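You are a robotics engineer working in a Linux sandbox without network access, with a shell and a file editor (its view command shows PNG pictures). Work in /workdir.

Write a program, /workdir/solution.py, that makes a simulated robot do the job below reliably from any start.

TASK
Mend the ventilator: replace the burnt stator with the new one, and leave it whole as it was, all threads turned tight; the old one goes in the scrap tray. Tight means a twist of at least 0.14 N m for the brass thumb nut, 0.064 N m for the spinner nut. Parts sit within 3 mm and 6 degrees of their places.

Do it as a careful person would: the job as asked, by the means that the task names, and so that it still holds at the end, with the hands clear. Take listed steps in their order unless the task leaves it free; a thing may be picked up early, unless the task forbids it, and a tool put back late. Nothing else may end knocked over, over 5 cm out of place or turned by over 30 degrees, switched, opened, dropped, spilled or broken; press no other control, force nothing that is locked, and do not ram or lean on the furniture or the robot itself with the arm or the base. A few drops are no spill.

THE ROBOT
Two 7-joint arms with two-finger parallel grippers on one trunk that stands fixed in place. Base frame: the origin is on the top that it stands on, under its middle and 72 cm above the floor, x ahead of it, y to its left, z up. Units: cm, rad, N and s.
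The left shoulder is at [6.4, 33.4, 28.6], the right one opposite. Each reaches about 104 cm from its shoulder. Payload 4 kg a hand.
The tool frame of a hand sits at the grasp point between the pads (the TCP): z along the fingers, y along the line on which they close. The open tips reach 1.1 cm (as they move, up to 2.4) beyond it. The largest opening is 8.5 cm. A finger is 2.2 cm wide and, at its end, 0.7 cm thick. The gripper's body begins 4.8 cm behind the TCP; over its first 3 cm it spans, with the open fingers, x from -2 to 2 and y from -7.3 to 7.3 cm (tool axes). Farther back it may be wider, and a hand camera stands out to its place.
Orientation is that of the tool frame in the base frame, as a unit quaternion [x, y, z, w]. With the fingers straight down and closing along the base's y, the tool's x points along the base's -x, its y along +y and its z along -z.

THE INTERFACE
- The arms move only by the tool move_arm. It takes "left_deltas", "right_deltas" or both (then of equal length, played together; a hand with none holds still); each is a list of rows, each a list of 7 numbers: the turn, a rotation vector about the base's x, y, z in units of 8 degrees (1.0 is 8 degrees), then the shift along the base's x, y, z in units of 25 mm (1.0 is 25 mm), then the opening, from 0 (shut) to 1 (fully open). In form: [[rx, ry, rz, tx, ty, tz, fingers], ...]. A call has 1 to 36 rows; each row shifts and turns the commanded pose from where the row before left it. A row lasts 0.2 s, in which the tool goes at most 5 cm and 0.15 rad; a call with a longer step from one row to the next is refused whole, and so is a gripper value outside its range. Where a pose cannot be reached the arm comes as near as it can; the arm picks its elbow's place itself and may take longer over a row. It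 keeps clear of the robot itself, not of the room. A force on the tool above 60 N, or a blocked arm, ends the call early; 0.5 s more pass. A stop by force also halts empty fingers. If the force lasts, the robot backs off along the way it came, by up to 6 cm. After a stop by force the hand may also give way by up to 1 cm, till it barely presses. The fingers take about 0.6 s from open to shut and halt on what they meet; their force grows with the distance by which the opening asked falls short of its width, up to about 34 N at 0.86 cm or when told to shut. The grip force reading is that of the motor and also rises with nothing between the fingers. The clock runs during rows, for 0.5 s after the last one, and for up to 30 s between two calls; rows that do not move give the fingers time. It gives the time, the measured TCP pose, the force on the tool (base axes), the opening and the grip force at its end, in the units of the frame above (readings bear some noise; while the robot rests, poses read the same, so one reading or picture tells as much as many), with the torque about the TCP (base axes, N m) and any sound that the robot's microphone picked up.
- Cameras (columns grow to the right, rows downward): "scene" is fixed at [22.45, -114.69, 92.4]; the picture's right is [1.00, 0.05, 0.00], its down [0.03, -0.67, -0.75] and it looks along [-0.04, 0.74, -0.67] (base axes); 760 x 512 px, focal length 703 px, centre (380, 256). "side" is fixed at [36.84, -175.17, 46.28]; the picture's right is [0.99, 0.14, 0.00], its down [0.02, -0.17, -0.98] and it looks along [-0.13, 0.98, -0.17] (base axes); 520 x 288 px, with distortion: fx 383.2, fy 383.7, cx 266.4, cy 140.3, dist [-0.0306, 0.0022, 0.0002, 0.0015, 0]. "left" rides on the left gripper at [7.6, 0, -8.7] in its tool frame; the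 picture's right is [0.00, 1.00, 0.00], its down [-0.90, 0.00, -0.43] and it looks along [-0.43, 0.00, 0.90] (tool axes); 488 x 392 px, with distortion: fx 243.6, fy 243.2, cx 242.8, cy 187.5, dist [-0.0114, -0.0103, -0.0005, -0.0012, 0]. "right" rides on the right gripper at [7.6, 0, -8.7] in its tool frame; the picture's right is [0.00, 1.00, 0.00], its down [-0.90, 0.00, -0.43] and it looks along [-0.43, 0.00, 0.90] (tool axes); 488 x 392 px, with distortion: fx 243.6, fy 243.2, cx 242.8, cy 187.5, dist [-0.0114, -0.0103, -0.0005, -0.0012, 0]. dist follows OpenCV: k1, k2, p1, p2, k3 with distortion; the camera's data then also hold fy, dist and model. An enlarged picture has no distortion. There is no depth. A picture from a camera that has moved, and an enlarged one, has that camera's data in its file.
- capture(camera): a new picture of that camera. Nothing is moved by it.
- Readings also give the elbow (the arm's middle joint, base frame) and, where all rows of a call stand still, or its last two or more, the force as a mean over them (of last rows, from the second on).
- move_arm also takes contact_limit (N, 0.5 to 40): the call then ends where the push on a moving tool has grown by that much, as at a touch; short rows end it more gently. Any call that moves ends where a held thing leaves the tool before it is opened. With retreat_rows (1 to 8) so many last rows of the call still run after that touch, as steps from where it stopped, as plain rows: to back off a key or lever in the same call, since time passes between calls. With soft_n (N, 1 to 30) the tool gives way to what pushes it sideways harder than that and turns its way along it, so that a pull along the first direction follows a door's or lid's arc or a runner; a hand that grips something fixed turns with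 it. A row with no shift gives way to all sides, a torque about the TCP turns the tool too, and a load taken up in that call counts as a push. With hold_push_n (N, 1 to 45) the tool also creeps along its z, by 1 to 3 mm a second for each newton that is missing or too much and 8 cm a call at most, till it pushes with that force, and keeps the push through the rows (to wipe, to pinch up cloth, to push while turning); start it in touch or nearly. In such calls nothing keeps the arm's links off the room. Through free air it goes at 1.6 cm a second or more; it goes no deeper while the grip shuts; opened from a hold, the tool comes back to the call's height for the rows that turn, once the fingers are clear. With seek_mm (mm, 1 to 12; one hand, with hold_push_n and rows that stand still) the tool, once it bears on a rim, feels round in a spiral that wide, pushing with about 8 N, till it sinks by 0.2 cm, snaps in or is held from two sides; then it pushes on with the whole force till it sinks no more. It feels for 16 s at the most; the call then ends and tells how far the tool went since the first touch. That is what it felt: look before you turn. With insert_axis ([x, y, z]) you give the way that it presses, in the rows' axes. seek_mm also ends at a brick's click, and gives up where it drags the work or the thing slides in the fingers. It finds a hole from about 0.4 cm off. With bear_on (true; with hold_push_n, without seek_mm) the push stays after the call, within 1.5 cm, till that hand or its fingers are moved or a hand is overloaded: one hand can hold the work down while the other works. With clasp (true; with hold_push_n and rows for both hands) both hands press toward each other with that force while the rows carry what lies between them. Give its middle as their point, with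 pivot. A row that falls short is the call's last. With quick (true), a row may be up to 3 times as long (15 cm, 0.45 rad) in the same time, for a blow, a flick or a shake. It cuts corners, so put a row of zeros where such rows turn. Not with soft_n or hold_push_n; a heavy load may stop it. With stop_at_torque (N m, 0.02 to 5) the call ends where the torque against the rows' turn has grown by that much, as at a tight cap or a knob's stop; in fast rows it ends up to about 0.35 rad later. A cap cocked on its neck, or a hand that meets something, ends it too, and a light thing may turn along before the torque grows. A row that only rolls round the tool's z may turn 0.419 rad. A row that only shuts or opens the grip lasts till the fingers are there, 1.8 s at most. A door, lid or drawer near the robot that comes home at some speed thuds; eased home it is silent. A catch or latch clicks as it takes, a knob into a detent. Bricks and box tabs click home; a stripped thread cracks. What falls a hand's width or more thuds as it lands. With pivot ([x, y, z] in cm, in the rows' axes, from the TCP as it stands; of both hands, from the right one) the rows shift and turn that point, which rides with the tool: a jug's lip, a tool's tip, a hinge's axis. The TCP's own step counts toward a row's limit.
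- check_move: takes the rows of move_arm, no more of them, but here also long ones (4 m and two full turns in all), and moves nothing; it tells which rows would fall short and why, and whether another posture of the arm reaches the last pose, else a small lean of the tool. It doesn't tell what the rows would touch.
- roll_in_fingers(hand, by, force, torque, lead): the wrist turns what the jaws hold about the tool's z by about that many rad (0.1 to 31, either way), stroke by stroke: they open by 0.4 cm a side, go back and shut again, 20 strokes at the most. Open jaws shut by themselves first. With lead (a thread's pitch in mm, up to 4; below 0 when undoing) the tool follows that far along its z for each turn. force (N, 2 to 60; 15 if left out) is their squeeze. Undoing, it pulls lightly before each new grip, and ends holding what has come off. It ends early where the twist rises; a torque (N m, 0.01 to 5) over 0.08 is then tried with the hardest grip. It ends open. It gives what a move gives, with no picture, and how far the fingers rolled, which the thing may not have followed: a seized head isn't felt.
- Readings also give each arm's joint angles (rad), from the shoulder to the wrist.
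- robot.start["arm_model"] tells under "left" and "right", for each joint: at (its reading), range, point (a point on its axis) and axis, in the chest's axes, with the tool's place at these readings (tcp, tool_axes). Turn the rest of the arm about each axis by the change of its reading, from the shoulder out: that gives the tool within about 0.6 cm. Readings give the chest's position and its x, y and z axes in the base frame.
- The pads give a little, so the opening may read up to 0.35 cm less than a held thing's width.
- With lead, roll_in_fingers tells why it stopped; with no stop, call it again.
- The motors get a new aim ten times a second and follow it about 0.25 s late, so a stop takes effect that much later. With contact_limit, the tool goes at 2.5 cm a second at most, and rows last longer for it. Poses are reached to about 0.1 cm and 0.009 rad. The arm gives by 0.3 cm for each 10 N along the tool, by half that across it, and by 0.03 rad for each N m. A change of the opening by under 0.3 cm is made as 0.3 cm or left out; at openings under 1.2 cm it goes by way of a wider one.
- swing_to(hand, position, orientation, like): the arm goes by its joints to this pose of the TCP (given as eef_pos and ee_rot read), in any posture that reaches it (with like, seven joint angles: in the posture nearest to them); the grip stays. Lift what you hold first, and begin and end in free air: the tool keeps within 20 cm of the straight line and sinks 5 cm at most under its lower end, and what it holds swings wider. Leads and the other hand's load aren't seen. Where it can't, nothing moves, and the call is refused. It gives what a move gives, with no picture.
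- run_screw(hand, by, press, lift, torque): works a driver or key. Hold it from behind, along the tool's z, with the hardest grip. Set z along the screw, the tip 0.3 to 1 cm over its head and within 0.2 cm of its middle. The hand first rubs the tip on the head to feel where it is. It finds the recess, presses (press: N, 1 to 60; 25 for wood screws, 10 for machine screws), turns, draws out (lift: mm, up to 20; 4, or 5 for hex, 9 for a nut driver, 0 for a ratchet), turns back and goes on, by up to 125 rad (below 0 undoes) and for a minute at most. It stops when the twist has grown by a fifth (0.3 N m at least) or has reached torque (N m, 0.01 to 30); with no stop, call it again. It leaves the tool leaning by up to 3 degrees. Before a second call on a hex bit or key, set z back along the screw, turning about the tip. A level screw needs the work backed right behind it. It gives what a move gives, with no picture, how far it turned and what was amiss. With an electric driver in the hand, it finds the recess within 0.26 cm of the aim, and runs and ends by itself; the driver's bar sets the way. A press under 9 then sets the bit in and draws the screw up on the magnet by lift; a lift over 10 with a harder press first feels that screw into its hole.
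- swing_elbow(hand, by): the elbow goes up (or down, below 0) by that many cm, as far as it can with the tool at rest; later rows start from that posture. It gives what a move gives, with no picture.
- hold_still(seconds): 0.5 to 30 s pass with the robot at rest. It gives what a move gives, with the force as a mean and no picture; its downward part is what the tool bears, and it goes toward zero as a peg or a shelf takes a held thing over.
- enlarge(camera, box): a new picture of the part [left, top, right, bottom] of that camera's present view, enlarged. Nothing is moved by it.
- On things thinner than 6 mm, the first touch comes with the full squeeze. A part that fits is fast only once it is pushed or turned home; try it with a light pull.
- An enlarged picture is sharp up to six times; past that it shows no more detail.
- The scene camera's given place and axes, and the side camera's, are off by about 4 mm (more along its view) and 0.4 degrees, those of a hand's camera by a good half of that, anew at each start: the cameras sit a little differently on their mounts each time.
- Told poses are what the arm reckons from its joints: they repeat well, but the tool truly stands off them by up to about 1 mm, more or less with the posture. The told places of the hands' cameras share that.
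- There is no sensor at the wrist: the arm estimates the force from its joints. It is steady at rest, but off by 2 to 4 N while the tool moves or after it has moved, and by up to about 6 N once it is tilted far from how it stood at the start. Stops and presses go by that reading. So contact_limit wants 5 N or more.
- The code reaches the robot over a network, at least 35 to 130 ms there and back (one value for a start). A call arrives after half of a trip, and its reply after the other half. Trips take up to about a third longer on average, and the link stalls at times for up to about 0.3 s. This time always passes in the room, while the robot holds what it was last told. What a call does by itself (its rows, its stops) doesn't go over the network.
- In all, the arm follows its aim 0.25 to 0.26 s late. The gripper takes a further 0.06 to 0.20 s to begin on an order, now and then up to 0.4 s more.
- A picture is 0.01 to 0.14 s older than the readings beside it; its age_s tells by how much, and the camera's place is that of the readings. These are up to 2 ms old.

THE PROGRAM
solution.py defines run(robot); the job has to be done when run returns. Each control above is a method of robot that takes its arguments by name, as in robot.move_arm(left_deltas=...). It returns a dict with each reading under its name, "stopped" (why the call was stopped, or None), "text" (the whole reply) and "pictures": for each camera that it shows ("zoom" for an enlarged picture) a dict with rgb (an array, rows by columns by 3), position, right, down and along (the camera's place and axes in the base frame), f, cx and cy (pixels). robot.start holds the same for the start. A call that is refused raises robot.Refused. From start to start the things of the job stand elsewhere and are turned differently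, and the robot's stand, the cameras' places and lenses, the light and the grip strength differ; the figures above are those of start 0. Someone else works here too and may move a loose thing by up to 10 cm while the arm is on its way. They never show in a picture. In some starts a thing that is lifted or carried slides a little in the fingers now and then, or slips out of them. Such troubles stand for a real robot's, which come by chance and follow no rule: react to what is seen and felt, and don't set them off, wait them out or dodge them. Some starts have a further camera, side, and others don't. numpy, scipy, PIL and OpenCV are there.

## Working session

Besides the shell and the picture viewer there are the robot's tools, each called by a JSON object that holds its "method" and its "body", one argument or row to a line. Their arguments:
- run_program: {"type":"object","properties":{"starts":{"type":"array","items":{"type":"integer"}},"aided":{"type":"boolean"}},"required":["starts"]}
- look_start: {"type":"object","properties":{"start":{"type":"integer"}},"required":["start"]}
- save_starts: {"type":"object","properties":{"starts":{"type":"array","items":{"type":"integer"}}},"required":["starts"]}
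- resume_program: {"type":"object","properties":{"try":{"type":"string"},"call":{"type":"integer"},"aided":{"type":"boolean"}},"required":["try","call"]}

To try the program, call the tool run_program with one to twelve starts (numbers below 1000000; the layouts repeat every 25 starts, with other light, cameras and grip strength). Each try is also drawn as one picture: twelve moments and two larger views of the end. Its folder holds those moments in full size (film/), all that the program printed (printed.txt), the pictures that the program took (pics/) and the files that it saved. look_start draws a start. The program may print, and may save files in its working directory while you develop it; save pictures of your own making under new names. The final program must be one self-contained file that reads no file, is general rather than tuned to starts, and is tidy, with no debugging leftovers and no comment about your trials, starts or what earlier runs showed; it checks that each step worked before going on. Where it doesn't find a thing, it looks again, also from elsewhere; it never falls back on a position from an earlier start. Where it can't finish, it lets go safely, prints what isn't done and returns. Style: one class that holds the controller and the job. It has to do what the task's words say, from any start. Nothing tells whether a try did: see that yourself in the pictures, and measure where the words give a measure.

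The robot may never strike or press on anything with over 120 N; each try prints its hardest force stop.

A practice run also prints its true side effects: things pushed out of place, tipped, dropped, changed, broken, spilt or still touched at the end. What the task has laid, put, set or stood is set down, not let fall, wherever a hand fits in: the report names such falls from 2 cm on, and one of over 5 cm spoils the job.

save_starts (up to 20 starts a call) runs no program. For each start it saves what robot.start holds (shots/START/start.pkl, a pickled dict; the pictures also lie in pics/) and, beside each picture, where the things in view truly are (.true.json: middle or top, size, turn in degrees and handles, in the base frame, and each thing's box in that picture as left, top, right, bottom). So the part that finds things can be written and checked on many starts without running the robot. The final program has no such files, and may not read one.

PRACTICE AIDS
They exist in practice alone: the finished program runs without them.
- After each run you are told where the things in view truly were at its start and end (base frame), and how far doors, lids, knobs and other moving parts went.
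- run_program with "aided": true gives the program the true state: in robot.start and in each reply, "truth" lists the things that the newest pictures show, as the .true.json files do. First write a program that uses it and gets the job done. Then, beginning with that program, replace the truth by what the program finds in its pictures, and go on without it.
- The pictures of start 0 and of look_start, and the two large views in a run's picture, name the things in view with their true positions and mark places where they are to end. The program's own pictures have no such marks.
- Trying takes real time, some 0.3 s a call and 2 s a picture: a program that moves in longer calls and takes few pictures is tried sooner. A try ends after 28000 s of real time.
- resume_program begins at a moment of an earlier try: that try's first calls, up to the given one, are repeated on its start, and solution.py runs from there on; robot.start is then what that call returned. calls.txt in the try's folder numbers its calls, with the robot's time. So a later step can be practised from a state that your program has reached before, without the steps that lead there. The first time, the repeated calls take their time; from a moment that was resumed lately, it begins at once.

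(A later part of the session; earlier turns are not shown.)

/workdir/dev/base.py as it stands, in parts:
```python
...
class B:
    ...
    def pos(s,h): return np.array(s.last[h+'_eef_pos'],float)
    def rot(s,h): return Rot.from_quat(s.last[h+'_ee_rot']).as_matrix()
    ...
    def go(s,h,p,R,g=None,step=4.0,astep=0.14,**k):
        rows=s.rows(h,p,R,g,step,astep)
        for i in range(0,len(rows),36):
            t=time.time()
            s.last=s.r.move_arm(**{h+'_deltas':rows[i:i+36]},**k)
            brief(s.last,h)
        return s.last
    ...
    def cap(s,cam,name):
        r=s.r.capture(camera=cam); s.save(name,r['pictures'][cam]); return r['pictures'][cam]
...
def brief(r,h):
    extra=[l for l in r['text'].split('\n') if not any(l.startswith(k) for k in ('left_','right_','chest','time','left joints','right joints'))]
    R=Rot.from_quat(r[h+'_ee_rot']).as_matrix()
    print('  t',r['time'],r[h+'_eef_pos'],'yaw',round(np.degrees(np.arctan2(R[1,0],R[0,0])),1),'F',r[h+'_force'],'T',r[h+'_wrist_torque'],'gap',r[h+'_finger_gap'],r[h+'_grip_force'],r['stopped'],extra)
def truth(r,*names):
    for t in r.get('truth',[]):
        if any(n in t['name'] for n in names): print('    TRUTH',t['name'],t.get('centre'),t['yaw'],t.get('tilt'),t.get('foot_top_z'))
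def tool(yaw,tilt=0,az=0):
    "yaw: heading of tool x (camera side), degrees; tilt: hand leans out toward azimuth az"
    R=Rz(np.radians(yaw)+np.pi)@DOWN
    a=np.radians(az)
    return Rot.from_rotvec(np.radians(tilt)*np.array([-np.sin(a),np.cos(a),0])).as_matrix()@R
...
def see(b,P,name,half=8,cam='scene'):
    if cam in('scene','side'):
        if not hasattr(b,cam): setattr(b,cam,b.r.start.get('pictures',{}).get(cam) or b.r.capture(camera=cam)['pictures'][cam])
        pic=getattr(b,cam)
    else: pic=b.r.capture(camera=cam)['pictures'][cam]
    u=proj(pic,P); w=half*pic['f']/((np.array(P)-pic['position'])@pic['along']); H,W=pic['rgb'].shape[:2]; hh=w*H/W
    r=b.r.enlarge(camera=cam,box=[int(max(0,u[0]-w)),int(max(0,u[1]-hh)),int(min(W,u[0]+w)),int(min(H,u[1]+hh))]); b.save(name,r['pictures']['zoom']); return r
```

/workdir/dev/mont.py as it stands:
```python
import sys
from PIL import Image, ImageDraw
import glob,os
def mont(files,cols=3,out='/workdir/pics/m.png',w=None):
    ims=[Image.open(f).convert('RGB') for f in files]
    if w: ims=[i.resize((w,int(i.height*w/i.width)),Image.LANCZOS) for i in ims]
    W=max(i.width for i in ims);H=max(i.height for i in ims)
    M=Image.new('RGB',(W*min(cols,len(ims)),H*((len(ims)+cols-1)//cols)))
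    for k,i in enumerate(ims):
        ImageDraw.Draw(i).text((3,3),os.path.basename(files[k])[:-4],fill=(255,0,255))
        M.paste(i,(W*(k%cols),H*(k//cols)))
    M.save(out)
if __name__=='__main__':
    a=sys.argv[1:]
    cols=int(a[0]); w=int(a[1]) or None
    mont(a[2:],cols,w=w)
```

```bash
cd /workdir; tail -1 runs/012_start8/calls.txt; cat dev/base.py > solution.py; cat >> solution.py <<'EOF'
def run(robot):
    b=B(robot); h='left'; o='right'
    F=np.array([14.2,-10,0])
    A=F+[2.93,-2.93,0]
    b.go(h,A+[0,0,11.1],tool(-93),g=0.34,astep=0.14)
    op,cl=2.85/8.5,1.8/8.5
    for i in range(12):
        t=time.time()
        rows=[]
        for k in range(3):
            rows+=[[0,0,0,0,0,0,cl]]+[[0,0,2.99,0,0,0,cl]]*4+[[0,0,0,0,0,0,op]]+[[0,0,-2.99,0,0,0,op]]*4
        rows+=[[0,0,0,0,0,0.08/2.5,op]]
        b.last=robot.move_arm(left_deltas=rows); brief(b.last,h); print('real',time.time()-t)
        truth(b.last,'thumb')
        if b.last['stopped']: break
    see(b,A+[0,0,10],'v4',5)
EOF
```

```text
152 492.7 s enlarge
```

{"method": "resume_program", "body": {
  "try": "012_start8",
  "call": 152,
  "aided": true
}}

```text
start 8: the program ran to its end; ended at 630 s after 15 calls; force stops 0; side effects: none; picture: runs/013_start8/film.png
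truly, at the start (base frame, cm): rear motor shell middle [14.2, -10.0, 5.0], turned 90.0 degrees; new stator middle [18.9, -30.2, 2.2], turned 135.0 degrees; front motor shell middle [14.2, -10.0, 7.0], turned 90.0 degrees; fan impeller middle [14.6, -9.5, 12.1], turned 90.0 degrees; dust collar middle [14.2, -10.0, 9.5], turned 90.0 degrees; brass thumb nut middle [17.1, -12.9, 8.3], turned 90.0 degrees; spinner nut middle [14.2, -10.0, 15.0], turned 90.0 degrees; burnt stator middle [14.2, -10.0, 4.3], turned 90.0 degrees; scrap tray top [15.7, 19.0, 0.4], turned -90.0 degrees
truly, at the end (base frame, cm): rear motor shell middle [14.2, -10.0, 5.0], turned 90.0 degrees; new stator middle [18.9, -30.2, 2.2], turned 135.0 degrees; cage rotor middle [14.2, -10.0, 7.6], turned 127.0 degrees; front motor shell middle [14.2, -10.0, 7.0], turned 90.0 degrees; fan impeller middle [17.2, 19.2, 4.0], turned 126.0 degrees; dust collar middle [20.0, 3.9, 0.7], turned 91.0 degrees; brass thumb nut middle [17.2, -12.9, 8.9], turned -79.0 degrees; brass thumb nut middle [11.2, -7.1, 8.3], turned 90.0 degrees; spinner nut middle [26.1, 3.0, 1.2], turned 88.0 degrees; burnt stator middle [14.2, -10.0, 4.3], turned 90.0 degrees; scrap tray top [15.7, 19.0, 0.4], turned -90.0 degrees; scrap tray middle [15.7, 19.0, 1.3], turned 90.0 degrees; leaflet middle [-18.1, -15.5, 13.3], turned 95.0 degrees
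] T [0.12, 0.03, -0.06] gap 2.81 0.1 None []
real 21.365590810775757
    TRUTH brass thumb nut [17.1, -13.0, 8.9] -60.0 0 [8.0, 9.8]
    TRUTH brass thumb nut [11.2, -7.1, 8.3] 90.0 0 [7.4, 9.2]
  t 538.3 [17.07, -12.98, 11.47] yaw -93.2 F [1.1, -0.7, -1.0] T [-0.04, -0.06, -0.29] gap 2.88 0.0 None []
real 20.727375507354736
    TRUTH brass thumb nut [17.1, -13.0, 8.9] -140.0 0 [8.0, 9.8]
    TRUTH brass thumb nut [11.2, -7.1, 8.3] 90.0 0 [7.4, 9.2]
  t 549.2 [17.14, -12.98, 11.56] yaw -93.1 F [0.5, -1.8, 0.1] T [0.26, 0.04, -0.16] gap 2.88 0.1 None []
real 24.526448488235474
    TRUTH brass thumb nut [17.1, -13.0, 8.9] 140.0 0 [8.0, 9.8]
    TRUTH brass thumb nut [11.2, -7.1, 8.3] 90.0 0 [7.4, 9.2]
  t 560.1 [17.13, -12.95, 11.63] yaw -93.2 F [0.4, 0.1, 1.6] T [-0.15, -0.11, -0.12] gap 2.81 0.2 None []
real 20.95052170753479
    TRUTH brass thumb nut [17.1, -13.0, 8.9] 62.0 0 [8.0, 9.8]
    TRUTH brass thumb nut [11.2, -7.1, 8.3] 90.0 0 [7.4, 9.2]
  t 570.9 [17.12, -13.01, 11.74] yaw -93.0 F [-0.1, -1.7, -2.5] T [0.19, -0.24, -0.18] gap 2.88 0.1 None []
real 23.556219577789307
    TRUTH brass thumb nut [17.1, -13.0, 8.9] -15.0 0 [8.0, 9.8]
    TRUTH brass thumb nut [11.2, -7.1, 8.3] 90.0 0 [7.4, 9.2]
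  t 581.6 [17.1, -13.02, 11.86] yaw -93.4 F [2.5, -0.6, -0.2] T [0.09, 0.31, -0.26] gap 2.88 0.0 None []
real 20.205039739608765
    TRUTH brass thumb nut [17.1, -13.0, 8.9] -100.0 0 [8.0, 9.8]
    TRUTH brass thumb nut [11.2, -7.1, 8.3] 90.0 0 [7.4, 9.2]
  t 592.5 [17.15, -12.96, 11.85] yaw -93.3 F [0.2, -0.8, -0.6] T [0.07, -0.08, -0.08] gap 2.88 0.1 None []
real 19.39948868751526
    TRUTH brass thumb nut [17.1, -13.0, 8.9] -174.0 0 [8.0, 9.8]
    TRUTH brass thumb nut [11.2, -7.1, 8.3] 90.0 0 [7.4, 9.2]
  t 603.5 [17.11, -13.06, 12.01] yaw -93.4 F [0.4, -1.6, -0.9] T [0.13, -0.08, -0.13] gap 2.88 0.1 None []
real 21.4261691570282
    TRUTH brass thumb nut [17.1, -13.0, 8.9] 108.0 0 [8.0, 9.8]
    TRUTH brass thumb nut [11.2, -7.1, 8.3] 90.0 0 [7.4, 9.2]
  t 614.5 [17.13, -12.97, 12.01] yaw -93.1 F [0.9, -1.6, -0.9] T [0.07, 0.1, -0.27] gap 2.88 0.1 None []
real 22.328485250473022
    TRUTH brass thumb nut [17.1, -13.0, 8.9] 17.0 0 [8.0, 9.8]
    TRUTH brass thumb nut [11.2, -7.1, 8.3] 90.0 0 [7.4, 9.2]
  t 630.1 [17.1, -12.94, 12.07] yaw -93.3 F [-0.2, -2.3, -1.2] T [0.16, -0.19, -0.18] gap 2.92 0.0 None []
real 32.048799991607666
    TRUTH brass thumb nut [17.2, -12.9, 8.9] -79.0 0 [8.0, 9.8]
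    TRUTH brass thumb nut [11.2, -7.1, 8.3] 90.0 0 [7.4, 9.2]
```

```bash
cd /workdir; cat runs/013_start8/printed.txt | grep -v "11\.[123], -7"
```

```text
  t 495.8 [17.1, -12.95, 11.13] yaw -93.1 F [0.4, -0.4, -0.2] T [-0.13, -0.05, -0.13] gap 2.88 0.1 None []
  t 506.4 [17.12, -12.97, 11.18] yaw -93.1 F [0.8, 0.0, -0.3] T [0.02, 0.01, -0.12] gap 2.88 0.1 None []
real 21.096008777618408
    TRUTH brass thumb nut [17.1, -13.0, 8.9] 107.0 0 [8.0, 9.8]
  t 516.9 [17.11, -12.98, 11.3] yaw -93.0 F [0.5, -1.3, -1.6] T [0.13, 0.01, -0.31] gap 2.88 0.1 None []
real 19.517295360565186
    TRUTH brass thumb nut [17.1, -13.0, 8.9] 21.0 0 [8.0, 9.8]
  t 527.4 [17.13, -12.99, 11.41] yaw -93.2 F [1.3, -0.6, -0.5] T [0.12, 0.03, -0.06] gap 2.81 0.1 None []
real 21.365590810775757
    TRUTH brass thumb nut [17.1, -13.0, 8.9] -60.0 0 [8.0, 9.8]
  t 538.3 [17.07, -12.98, 11.47] yaw -93.2 F [1.1, -0.7, -1.0] T [-0.04, -0.06, -0.29] gap 2.88 0.0 None []
real 20.727375507354736
    TRUTH brass thumb nut [17.1, -13.0, 8.9] -140.0 0 [8.0, 9.8]
  t 549.2 [17.14, -12.98, 11.56] yaw -93.1 F [0.5, -1.8, 0.1] T [0.26, 0.04, -0.16] gap 2.88 0.1 None []
real 24.526448488235474
    TRUTH brass thumb nut [17.1, -13.0, 8.9] 140.0 0 [8.0, 9.8]
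  t 560.1 [17.13, -12.95, 11.63] yaw -93.2 F [0.4, 0.1, 1.6] T [-0.15, -0.11, -0.12] gap 2.81 0.2 None []
real 20.95052170753479
    TRUTH brass thumb nut [17.1, -13.0, 8.9] 62.0 0 [8.0, 9.8]
  t 570.9 [17.12, -13.01, 11.74] yaw -93.0 F [-0.1, -1.7, -2.5] T [0.19, -0.24, -0.18] gap 2.88 0.1 None []
real 23.556219577789307
    TRUTH brass thumb nut [17.1, -13.0, 8.9] -15.0 0 [8.0, 9.8]
  t 581.6 [17.1, -13.02, 11.86] yaw -93.4 F [2.5, -0.6, -0.2] T [0.09, 0.31, -0.26] gap 2.88 0.0 None []
real 20.205039739608765
    TRUTH brass thumb nut [17.1, -13.0, 8.9] -100.0 0 [8.0, 9.8]
  t 592.5 [17.15, -12.96, 11.85] yaw -93.3 F [0.2, -0.8, -0.6] T [0.07, -0.08, -0.08] gap 2.88 0.1 None []
real 19.39948868751526
    TRUTH brass thumb nut [17.1, -13.0, 8.9] -174.0 0 [8.0, 9.8]
  t 603.5 [17.11, -13.06, 12.01] yaw -93.4 F [0.4, -1.6, -0.9] T [0.13, -0.08, -0.13] gap 2.88 0.1 None []
real 21.4261691570282
    TRUTH brass thumb nut [17.1, -13.0, 8.9] 108.0 0 [8.0, 9.8]
  t 614.5 [17.13, -12.97, 12.01] yaw -93.1 F [0.9, -1.6, -0.9] T [0.07, 0.1, -0.27] gap 2.88 0.1 None []
real 22.328485250473022
    TRUTH brass thumb nut [17.1, -13.0, 8.9] 17.0 0 [8.0, 9.8]
  t 630.1 [17.1, -12.94, 12.07] yaw -93.3 F [-0.2, -2.3, -1.2] T [0.16, -0.19, -0.18] gap 2.92 0.0 None []
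real 32.048799991607666
    TRUTH brass thumb nut [17.2, -12.9, 8.9] -79.0 0 [8.0, 9.8]
```

```bash
cd /workdir && cat >> dev/base.py <<'EOF'
def put(b,h,xy,R,zhi,zlo,g):
    b.go(h,[*xy,b.pos(h)[2]],R); b.go(h,[*xy,zhi],R); b.go(h,[*xy,zlo],R,step=0.3,contact_limit=6)
    b.go(h,b.pos(h),b.rot(h),g=g); b.go(h,[*b.pos(h)[:2],19],b.rot(h))
def strokes(b,h,n,sign,op,cl,dz):
    rows=[]
    for k in range(n):
        rows+=[[0,0,0,0,0,0,cl]]+[[0,0,sign*2.99,0,0,0,cl]]*4+[[0,0,0,0,0,0,op]]+[[0,0,-sign*2.99,0,0,0,op]]*4
    rows+=[[0,0,0,0,0,dz/2.5,op]]
    t=time.time(); b.last=b.r.move_arm(**{h+'_deltas':rows}); brief(b.last,h); print('real',round(time.time()-t,1)); b.open[h]=op
EOF
cat dev/base.py > solution.py; cat >> solution.py <<'EOF'
def run(robot):
    b=B(robot); h='left'; o='right'
    F=np.array([14.2,-10,0])
    A=F+[2.93,-2.93,0]; Bn=F+[-2.93,2.93,0]
    b.go(h,A+[0,0,11.1],tool(-45),g=0.38)
    b.go(h,A+[0,0,11.1],tool(-45),g=0.1)
    see(b,A+[0,0,9],'w0',4,h)
    for z in (11.5,12.5,17): b.go(h,A+[0,0,z],tool(-45),step=0.4); truth(b.last,'thumb')
    see(b,A+[0,0,8],'w1',4)
    put(b,h,[24,-2],tool(-45),4.5,2.5,0.38)
    b.go(h,Bn+[0,0,18],tool(-93),g=0.36)
    b.go(h,Bn+[0,0,10.6],tool(-93),step=1,contact_limit=8)
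    b.go(h,Bn+[0,0,10.6],tool(-93))
    for i in range(8):
        strokes(b,h,3,1,2.85/8.5,1.6/8.5,0.07); truth(b.last,'thumb')
    b.go(h,Bn+[0,0,11.1],tool(-45),g=0.38)
    b.go(h,Bn+[0,0,11.1],tool(-45),g=0.1)
    see(b,Bn+[0,0,9],'w2',4,h)
    for z in (11.5,12.5,17): b.go(h,Bn+[0,0,z],tool(-45),step=0.4); truth(b.last,'thumb','front')
    put(b,h,[24,-8],tool(-45),4.5,2.5,0.38)
    b.go(h,F+[-7.6,0,19],tool(0),g=0.4); see(b,F+[0,0,8],'w3',7,h)
    b.go(h,F+[0,0,19],tool(45),g=0.4)
    b.go(h,F+[0,0,10.05],tool(45),step=1,contact_limit=8)
    b.go(h,F+[0,0,10.05],tool(45),g=0.1)
    b.cap(h,'w4')
    for z in (10.6,11.5,13,20): b.go(h,F+[0,0,z],tool(45),step=0.4); truth(b.last,'rotor','shell','burnt')
    see(b,F+[0,0,9],'w5',10)
    put(b,h,[14.5,3.5],tool(45),6.5,4,0.4)
    b.go(h,F+[-7.6,0,19],tool(0),g=1); see(b,F+[0,0,6],'w6',7,h)
    b.go(h,F+[0,0,19],tool(0),g=1); see(b,F+[0,0,6],'w7',7,h)
    R=tool(0,30,0)
    b.go(h,F+[0,0,17],R); b.cap(h,'w8')
    b.go(h,F+[0,0,5.0],R,step=1,contact_limit=8)
    see(b,F+[0,0,9],'w9',10); b.cap(h,'wa')
    b.go(h,F+[0,0,5.0],R,g=0.5)
    for z in (5.5,6.5,8,10,19): b.go(h,F+[0,0,z],R,step=0.4); truth(b.last,'rotor','rear','burnt')
    b.cap(h,'wb'); see(b,F+[0,0,7],'wc',10)
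    b.go(h,F+[10,-10,19],R); b.cap(h,'wd'); see(b,F+[0,0,5],'we',6)
EOF
```

```text
(no output)
```

{"method": "resume_program", "body": {
  "try": "012_start8",
  "call": 152,
  "aided": true
}}

```text
start 8: the program ran to its end; ended at 672 s after 76 calls; force stops 0; side effects: fan burnt is still touched; picture: runs/014_start8/film.png
truly, at the start (base frame, cm): rear motor shell middle [14.2, -10.0, 5.0], turned 90.0 degrees; new stator middle [18.9, -30.2, 2.2], turned 135.0 degrees; front motor shell middle [14.2, -10.0, 7.0], turned 90.0 degrees; fan impeller middle [14.6, -9.5, 12.1], turned 90.0 degrees; dust collar middle [14.2, -10.0, 9.5], turned 90.0 degrees; brass thumb nut middle [17.1, -12.9, 8.3], turned 90.0 degrees; spinner nut middle [14.2, -10.0, 15.0], turned 90.0 degrees; burnt stator middle [14.2, -10.0, 4.3], turned 90.0 degrees; scrap tray top [15.7, 19.0, 0.4], turned -90.0 degrees
truly, at the end (base frame, cm): rear motor shell middle [14.1, -10.0, 5.0], turned 90.0 degrees; new stator middle [18.9, -30.2, 2.2], turned 135.0 degrees; cage rotor middle [14.1, -10.0, 7.6], turned 126.0 degrees; front motor shell middle [14.5, 3.4, 1.8], turned 90.0 degrees; fan impeller middle [17.2, 19.2, 4.0], turned 126.0 degrees; dust collar middle [20.0, 3.9, 0.7], turned 91.0 degrees; brass thumb nut middle [24.0, -2.1, 0.9], turned -178.0 degrees; brass thumb nut middle [23.9, -7.9, 0.9], turned 171.0 degrees; spinner nut middle [26.1, 3.0, 1.2], turned 88.0 degrees; burnt stator middle [23.9, -20.0, 18.0], turned 90.0 degrees; scrap tray top [15.7, 19.0, 0.4], turned -90.0 degrees; leaflet middle [-18.1, -15.5, 13.3], turned 95.0 degrees; scrap tray middle [15.7, 19.0, 1.3], turned 90.0 degrees
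ed pose now lies on the row's line, as far along as the tool got ["stopped in row 7 (left hand): the force on the tool changed by as much as was asked; the commanded pose now lies on the row's line, as far along as the tool got"]
  t 644.4 [14.47, 3.37, 5.27] yaw 45.2 F [1.4, -1.4, -0.2] T [0.13, 0.14, 0.04] gap 3.36 0.0 None []
  t 646.0 [14.49, 3.46, 19.01] yaw 45.2 F [0.8, -0.4, -0.9] T [-0.01, 0.07, -0.16] gap 3.36 0.0 None []
  t 648.0 [6.53, -10.02, 18.97] yaw -0.2 F [0.4, 0.8, -0.6] T [-0.14, -0.04, -0.2] gap 8.49 0.2 None []
  t 649.3 [14.26, -10.01, 19.02] yaw 0.3 F [1.0, -0.8, -0.1] T [-0.09, 0.08, -0.2] gap 8.49 0.0 None []
  t 651.3 [14.1, -10.04, 17.06] yaw -0.2 F [0.2, -1.4, -3.2] T [0.3, 0.1, -0.16] gap 8.49 0.2 None []
  t 656.9 [14.29, -10.03, 5.07] yaw -0.3 F [-0.3, -2.6, -0.5] T [0.29, -0.11, -0.22] gap 8.51 0.7 None []
  t 658.8 [14.37, -10.16, 5.23] yaw 0.2 F [2.1, -5.8, 6.5] T [0.99, -0.03, -0.6] gap 7.73 36.1 None []
  t 659.6 [14.35, -10.03, 5.41] yaw -0.2 F [4.5, -6.9, 3.5] T [0.9, -0.14, -0.74] gap 7.68 36.0 None []
    TRUTH rear motor shell [14.2, -9.8, 5.1] 90.0 2 [1.2, 9.1]
    TRUTH cage rotor [14.2, -9.7, 7.7] 127.0 2 [1.4, 14.0]
    TRUTH burnt stator [14.2, -9.9, 4.5] 90.0 1 [2.3, 6.7]
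  t 660.8 [14.33, -9.73, 5.87] yaw -0.5 F [6.8, -4.1, -8.2] T [0.9, -0.21, -1.34] gap 7.43 37.1 None []
    TRUTH rear motor shell [14.2, -9.7, 5.4] 90.0 6 [1.2, 9.5]
    TRUTH cage rotor [14.1, -9.4, 7.9] 127.0 6 [1.5, 14.4]
    TRUTH burnt stator [14.2, -9.7, 4.9] 90.0 1 [2.7, 7.2]
  t 662.6 [14.03, -9.86, 7.88] yaw 0.3 F [4.3, -4.2, -10.2] T [0.54, -0.15, -0.87] gap 7.41 36.9 None []
    TRUTH rear motor shell [14.0, -9.9, 5.3] 91.0 4 [1.2, 9.4]
    TRUTH cage rotor [13.8, -9.9, 7.9] 127.0 4 [1.5, 14.3]
    TRUTH burnt stator [13.9, -9.9, 7.0] 91.0 1 [4.7, 9.2]
  t 664.4 [13.99, -10.02, 10.17] yaw 0.5 F [1.3, -1.8, -8.2] T [0.36, -0.14, -0.49] gap 7.41 36.8 None []
    TRUTH rear motor shell [14.0, -10.0, 5.2] 90.0 3 [1.2, 9.2]
    TRUTH cage rotor [13.9, -10.1, 7.8] 127.0 3 [1.4, 14.1]
    TRUTH burnt stator [13.8, -10.0, 9.2] 91.0 1 [7.0, 11.5]
  t 669.8 [14.19, -10.13, 19.2] yaw 0.1 F [-0.7, -1.1, -8.9] T [0.14, 0.05, -0.27] gap 7.41 36.5 None []
    TRUTH rear motor shell [14.1, -10.0, 5.0] 90.0 0 [1.2, 8.8]
    TRUTH cage rotor [14.1, -10.0, 7.6] 126.0 0 [1.4, 13.8]
    TRUTH burnt stator [14.0, -10.1, 18.3] 90.0 1 [16.0, 20.5]
  t 671.8 [24.12, -20.03, 18.88] yaw -0.1 F [-0.4, -2.5, -8.2] T [0.15, 0.14, -0.25] gap 7.41 37.0 None []
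```

```bash
cd /workdir; cut -c1-190 runs/014_start8/printed.txt; cd runs/014_start8; python3 ../../dev/mont.py 4 560 w[0-9a-e].png; tail -1 calls.txt
```

```text
  t 494.6 [17.09, -12.94, 11.1] yaw -45.1 F [1.2, -0.6, 0.2] T [0.03, 0.15, -0.12] gap 3.29 0.1 None []
  t 495.9 [17.08, -12.93, 11.13] yaw -45.1 F [1.1, -0.6, 0.7] T [0.05, 0.14, -0.13] gap 2.12 36.6 None []
  t 497.1 [17.14, -12.9, 11.49] yaw -44.6 F [0.7, -2.6, 0.2] T [0.14, 0.23, -0.17] gap 2.12 36.4 None []
    TRUTH brass thumb nut [17.2, -12.9, 9.3] -177.0 0 [8.4, 10.2]
    TRUTH brass thumb nut [11.2, -7.1, 8.3] 90.0 0 [7.4, 9.2]
  t 498.2 [17.19, -12.9, 12.53] yaw -45.0 F [-0.4, -0.9, -1.7] T [0.05, -0.04, -0.29] gap 2.12 37.0 None []
    TRUTH brass thumb nut [17.2, -12.9, 10.3] -178.0 1 [9.4, 11.2]
    TRUTH brass thumb nut [11.2, -7.1, 8.3] 90.0 0 [7.4, 9.2]
  t 501.3 [17.04, -12.93, 16.98] yaw -45.0 F [1.0, -1.3, -1.9] T [0.14, 0.09, -0.31] gap 2.12 36.7 None []
    TRUTH brass thumb nut [17.1, -13.0, 14.8] -178.0 0 [13.9, 15.7]
    TRUTH brass thumb nut [11.2, -7.1, 8.3] 90.0 0 [7.4, 9.2]
  t 503.2 [23.99, -1.99, 16.96] yaw -45.2 F [1.2, -1.4, -0.9] T [0.25, 0.03, -0.05] gap 2.12 36.4 None []
  t 504.6 [23.97, -1.96, 4.46] yaw -45.2 F [0.8, -1.7, -3.0] T [0.2, 0.1, -0.04] gap 2.12 36.6 None []
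  t 506.5 [24.0, -2.06, 3.12] yaw -45.0 F [0.9, -0.5, 0.8] T [0.1, 0.14, -0.06] gap 2.12 36.7 stopped in row 7 (left hand): the force on the tool changed by as much as was asked; the command
  t 507.5 [24.0, -2.06, 3.11] yaw -45.0 F [1.0, -0.5, 0.4] T [0.09, 0.15, -0.06] gap 3.24 0.0 None []
  t 509.1 [23.98, -2.07, 19.04] yaw -45.0 F [-0.3, -1.5, -0.3] T [0.03, -0.22, -0.3] gap 3.24 0.0 None []
  t 510.9 [11.24, -7.02, 18.03] yaw -92.9 F [0.2, -1.3, -1.5] T [0.29, 0.04, -0.05] gap 3.24 0.0 None []
  t 514.5 [11.29, -7.14, 10.52] yaw -93.1 F [1.3, -1.6, -1.5] T [0.2, 0.07, -0.12] gap 3.24 0.0 None []
  t 515.3 [11.28, -7.09, 10.62] yaw -93.1 F [-0.2, -2.0, -1.6] T [0.29, -0.17, -0.13] gap 3.24 0.0 None []
  t 526.1 [11.25, -7.03, 10.72] yaw -93.0 F [1.0, -1.0, -1.6] T [0.06, 0.0, -0.26] gap 2.88 0.0 None []
real 25.9
    TRUTH brass thumb nut [24.0, -2.1, 0.9] -178.0 0 [0.0, 1.8]
    TRUTH brass thumb nut [11.2, -7.0, 8.4] 14.0 0 [7.5, 9.3]
  t 537.2 [11.3, -7.07, 10.77] yaw -93.0 F [0.0, -2.3, -1.6] T [0.09, -0.1, -0.15] gap 2.88 0.1 None []
real 26.5
    TRUTH brass thumb nut [24.0, -2.1, 0.9] -178.0 0 [0.0, 1.8]
    TRUTH brass thumb nut [11.2, -7.1, 8.5] -67.0 0 [7.6, 9.4]
  t 548.1 [11.26, -7.07, 10.82] yaw -93.0 F [2.4, -1.2, -1.3] T [0.1, 0.37, -0.15] gap 2.88 0.2 None []
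real 25.1
    TRUTH brass thumb nut [24.0, -2.1, 0.9] -178.0 0 [0.0, 1.8]
    TRUTH brass thumb nut [11.2, -7.0, 8.5] -145.0 0 [7.6, 9.4]
  t 559.2 [11.31, -7.11, 10.91] yaw -92.8 F [1.6, -2.2, -0.9] T [0.19, 0.02, -0.28] gap 2.88 0.0 None []
real 25.4
    TRUTH brass thumb nut [24.0, -2.1, 0.9] -178.0 0 [0.0, 1.8]
    TRUTH brass thumb nut [11.2, -7.0, 8.6] 134.0 0 [7.7, 9.5]
  t 569.9 [11.31, -7.09, 10.98] yaw -93.1 F [-0.5, -1.4, -0.1] T [0.14, -0.22, -0.29] gap 2.88 0.0 None []
real 24.6
    TRUTH brass thumb nut [24.0, -2.1, 0.9] -178.0 0 [0.0, 1.8]
    TRUTH brass thumb nut [11.2, -7.0, 8.7] 51.0 0 [7.8, 9.6]
  t 580.8 [11.3, -7.04, 11.02] yaw -93.2 F [0.3, -1.6, -0.5] T [0.18, -0.06, -0.18] gap 2.81 0.0 None []
real 22.2
    TRUTH brass thumb nut [24.0, -2.1, 0.9] -178.0 0 [0.0, 1.8]
    TRUTH brass thumb nut [11.2, -7.1, 8.8] -30.0 0 [7.9, 9.7]
  t 591.8 [11.31, -7.05, 11.13] yaw -93.0 F [1.5, -1.5, -0.4] T [0.0, 0.14, -0.12] gap 2.88 0.2 None []
real 26.0
    TRUTH brass thumb nut [24.0, -2.1, 0.9] -178.0 0 [0.0, 1.8]
    TRUTH brass thumb nut [11.2, -7.0, 8.8] -107.0 0 [7.9, 9.7]
  t 603.2 [11.26, -7.07, 11.17] yaw -93.0 F [0.2, -0.9, -1.1] T [0.08, -0.19, -0.06] gap 2.88 0.1 None []
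real 25.5
    TRUTH brass thumb nut [24.0, -2.1, 0.9] -178.0 0 [0.0, 1.8]
    TRUTH brass thumb nut [11.2, -7.1, 8.9] 171.0 0 [8.0, 9.8]
  t 605.0 [11.26, -7.03, 11.15] yaw -44.8 F [1.8, -1.5, -1.1] T [-0.04, 0.14, 0.06] gap 3.29 0.0 None []
  t 606.4 [11.25, -7.06, 11.13] yaw -44.9 F [0.9, -1.2, -0.7] T [-0.11, 0.04, 0.0] gap 2.21 36.6 None []
  t 607.5 [11.3, -7.06, 11.42] yaw -45.4 F [0.4, -1.8, -1.6] T [-0.05, -0.06, -0.13] gap 2.21 36.9 None []
    TRUTH front motor shell [14.2, -10.0, 7.0] 90.0 0 [5.2, 8.8]
    TRUTH brass thumb nut [24.0, -2.1, 0.9] -178.0 0 [0.0, 1.8]
    TRUTH brass thumb nut [11.2, -7.0, 9.2] 170.0 0 [8.3, 10.1]
  t 608.8 [11.29, -7.08, 12.48] yaw -44.9 F [-0.1, -0.4, -1.4] T [-0.3, -0.28, -0.31] gap 2.21 37.0 None []
    TRUTH front motor shell [14.2, -10.0, 7.0] 90.0 0 [5.2, 8.8]
    TRUTH brass thumb nut [24.0, -2.1, 0.9] -178.0 0 [0.0, 1.8]
    TRUTH brass thumb nut [11.3, -7.0, 10.3] 171.0 0 [9.4, 11.2]
  t 611.8 [11.28, -7.15, 17.08] yaw -44.9 F [0.6, 0.1, -1.2] T [-0.15, -0.04, -0.13] gap 2.21 37.1 None []
    TRUTH front motor shell [14.2, -10.0, 7.0] 90.0 0 [5.2, 8.8]
    TRUTH brass thumb nut [24.0, -2.1, 0.9] -178.0 0 [0.0, 1.8]
    TRUTH brass thumb nut [11.3, -7.1, 14.9] 171.0 0 [14.0, 15.8]
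  t 613.3 [24.05, -7.94, 17.07] yaw -45.0 F [-0.7, -1.3, -2.4] T [0.02, -0.25, -0.15] gap 2.21 37.1 None []
  t 614.7 [23.98, -8.01, 4.51] yaw -45.2 F [-0.5, -1.0, -2.0] T [0.08, -0.06, -0.12] gap 2.21 37.5 None []
  t 616.7 [23.91, -7.96, 3.13] yaw -45.0 F [1.5, 0.0, 0.0] T [-0.05, 0.13, -0.05] gap 2.21 36.8 stopped in row 7 (left hand): the force on the tool changed by as much as was asked; the comma
  t 617.7 [23.9, -7.95, 3.12] yaw -45.0 F [1.4, -0.3, -0.7] T [-0.05, 0.12, -0.06] gap 3.29 0.0 None []
  t 619.9 [23.91, -8.01, 18.97] yaw -45.0 F [0.8, -0.3, -1.5] T [-0.1, -0.07, -0.21] gap 3.29 0.0 None []
  t 621.7 [6.59, -9.89, 19.01] yaw 0.5 F [1.1, -1.3, -0.6] T [0.06, 0.12, -0.13] gap 3.29 0.1 None []
  t 623.9 [14.29, -10.08, 19.04] yaw 44.9 F [1.1, 0.9, -0.5] T [-0.34, -0.08, -0.12] gap 3.29 0.1 None []
  t 628.9 [14.07, -10.03, 10.09] yaw 44.8 F [-0.3, -0.9, 0.3] T [0.04, -0.13, -0.27] gap 3.29 0.1 None []
  t 630.2 [14.23, -10.03, 10.12] yaw 45.3 F [-0.3, -0.3, 1.5] T [-0.08, -0.17, -0.32] gap 2.12 36.8 None []
  t 631.4 [14.22, -9.97, 10.48] yaw 44.7 F [0.5, -0.9, -1.1] T [0.08, -0.1, -0.3] gap 2.12 36.3 None []
    TRUTH rear motor shell [14.2, -10.0, 5.0] 90.0 0 [1.2, 8.8]
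    TRUTH cage rotor [14.2, -10.0, 7.6] 127.0 0 [1.4, 13.8]
    TRUTH front motor shell [14.2, -9.9, 7.4] 89.0 0 [5.6, 9.2]
    TRUTH burnt stator [14.3, -10.0, 4.3] 90.0 0 [2.2, 6.5]
  t 632.6 [14.2, -9.97, 11.55] yaw 45.2 F [1.6, -1.9, -0.7] T [0.13, 0.11, -0.29] gap 2.12 37.0 None []
    TRUTH rear motor shell [14.2, -10.0, 5.0] 90.0 0 [1.2, 8.8]
    TRUTH cage rotor [14.2, -10.0, 7.6] 127.0 0 [1.4, 13.8]
    TRUTH front motor shell [14.2, -9.9, 8.4] 90.0 0 [6.6, 10.3]
    TRUTH burnt stator [14.3, -10.0, 4.3] 90.0 0 [2.2, 6.5]
  t 634.0 [14.17, -10.02, 12.98] yaw 45.2 F [1.4, -0.6, -2.9] T [0.07, 0.16, -0.4] gap 2.12 36.9 None []
    TRUTH rear motor shell [14.2, -10.0, 5.0] 90.0 0 [1.2, 8.8]
    TRUTH cage rotor [14.2, -10.0, 7.6] 127.0 0 [1.4, 13.8]
    TRUTH front motor shell [14.2, -10.0, 9.9] 90.0 0 [8.1, 11.7]
    TRUTH burnt stator [14.3, -10.0, 4.3] 90.0 0 [2.2, 6.5]
  t 638.2 [14.16, -10.06, 20.02] yaw 44.8 F [0.7, -0.3, -2.4] T [-0.14, -0.07, -0.37] gap 2.12 37.3 None []
    TRUTH rear motor shell [14.2, -10.0, 5.0] 90.0 0 [1.2, 8.8]
    TRUTH cage rotor [14.2, -10.0, 7.6] 127.0 0 [1.4, 13.8]
    TRUTH front motor shell [14.2, -10.0, 16.6] 90.0 0 [14.7, 18.4]
    TRUTH burnt stator [14.3, -10.0, 4.3] 90.0 0 [2.2, 6.5]
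  t 640.0 [14.51, 3.62, 20.0] yaw 44.8 F [0.2, -1.9, -1.0] T [0.18, -0.08, -0.13] gap 2.12 36.9 None []
  t 641.4 [14.56, 3.46, 6.44] yaw 45.2 F [1.2, -1.6, -1.1] T [0.1, 0.0, -0.04] gap 2.12 36.9 None []
  t 643.4 [14.47, 3.39, 5.27] yaw 45.2 F [1.5, -1.4, -0.4] T [0.16, 0.14, 0.03] gap 2.12 36.4 stopped in row 7 (left hand): the force on the tool changed by as much as was asked; the command
  t 644.4 [14.47, 3.37, 5.27] yaw 45.2 F [1.4, -1.4, -0.2] T [0.13, 0.14, 0.04] gap 3.36 0.0 None []
  t 646.0 [14.49, 3.46, 19.01] yaw 45.2 F [0.8, -0.4, -0.9] T [-0.01, 0.07, -0.16] gap 3.36 0.0 None []
  t 648.0 [6.53, -10.02, 18.97] yaw -0.2 F [0.4, 0.8, -0.6] T [-0.14, -0.04, -0.2] gap 8.49 0.2 None []
  t 649.3 [14.26, -10.01, 19.02] yaw 0.3 F [1.0, -0.8, -0.1] T [-0.09, 0.08, -0.2] gap 8.49 0.0 None []
  t 651.3 [14.1, -10.04, 17.06] yaw -0.2 F [0.2, -1.4, -3.2] T [0.3, 0.1, -0.16] gap 8.49 0.2 None []
  t 656.9 [14.29, -10.03, 5.07] yaw -0.3 F [-0.3, -2.6, -0.5] T [0.29, -0.11, -0.22] gap 8.51 0.7 None []
  t 658.8 [14.37, -10.16, 5.23] yaw 0.2 F [2.1, -5.8, 6.5] T [0.99, -0.03, -0.6] gap 7.73 36.1 None []
  t 659.6 [14.35, -10.03, 5.41] yaw -0.2 F [4.5, -6.9, 3.5] T [0.9, -0.14, -0.74] gap 7.68 36.0 None []
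    TRUTH rear motor shell [14.2, -9.8, 5.1] 90.0 2 [1.2, 9.1]
    TRUTH cage rotor [14.2, -9.7, 7.7] 127.0 2 [1.4, 14.0]
    TRUTH burnt stator [14.2, -9.9, 4.5] 90.0 1 [2.3, 6.7]
  t 660.8 [14.33, -9.73, 5.87] yaw -0.5 F [6.8, -4.1, -8.2] T [0.9, -0.21, -1.34] gap 7.43 37.1 None []
    TRUTH rear motor shell [14.2, -9.7, 5.4] 90.0 6 [1.2, 9.5]
    TRUTH cage rotor [14.1, -9.4, 7.9] 127.0 6 [1.5, 14.4]
    TRUTH burnt stator [14.2, -9.7, 4.9] 90.0 1 [2.7, 7.2]
  t 662.6 [14.03, -9.86, 7.88] yaw 0.3 F [4.3, -4.2, -10.2] T [0.54, -0.15, -0.87] gap 7.41 36.9 None []
    TRUTH rear motor shell [14.0, -9.9, 5.3] 91.0 4 [1.2, 9.4]
    TRUTH cage rotor [13.8, -9.9, 7.9] 127.0 4 [1.5, 14.3]
    TRUTH burnt stator [13.9, -9.9, 7.0] 91.0 1 [4.7, 9.2]
  t 664.4 [13.99, -10.02, 10.17] yaw 0.5 F [1.3, -1.8, -8.2] T [0.36, -0.14, -0.49] gap 7.41 36.8 None []
    TRUTH rear motor shell [14.0, -10.0, 5.2] 90.0 3 [1.2, 9.2]
    TRUTH cage rotor [13.9, -10.1, 7.8] 127.0 3 [1.4, 14.1]
    TRUTH burnt stator [13.8, -10.0, 9.2] 91.0 1 [7.0, 11.5]
  t 669.8 [14.19, -10.13, 19.2] yaw 0.1 F [-0.7, -1.1, -8.9] T [0.14, 0.05, -0.27] gap 7.41 36.5 None []
    TRUTH rear motor shell [14.1, -10.0, 5.0] 90.0 0 [1.2, 8.8]
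    TRUTH cage rotor [14.1, -10.0, 7.6] 126.0 0 [1.4, 13.8]
    TRUTH burnt stator [14.0, -10.1, 18.3] 90.0 1 [16.0, 20.5]
  t 671.8 [24.12, -20.03, 18.88] yaw -0.1 F [-0.4, -2.5, -8.2] T [0.15, 0.14, -0.25] gap 7.41 37.0 None []
228 672.1 s enlarge
```

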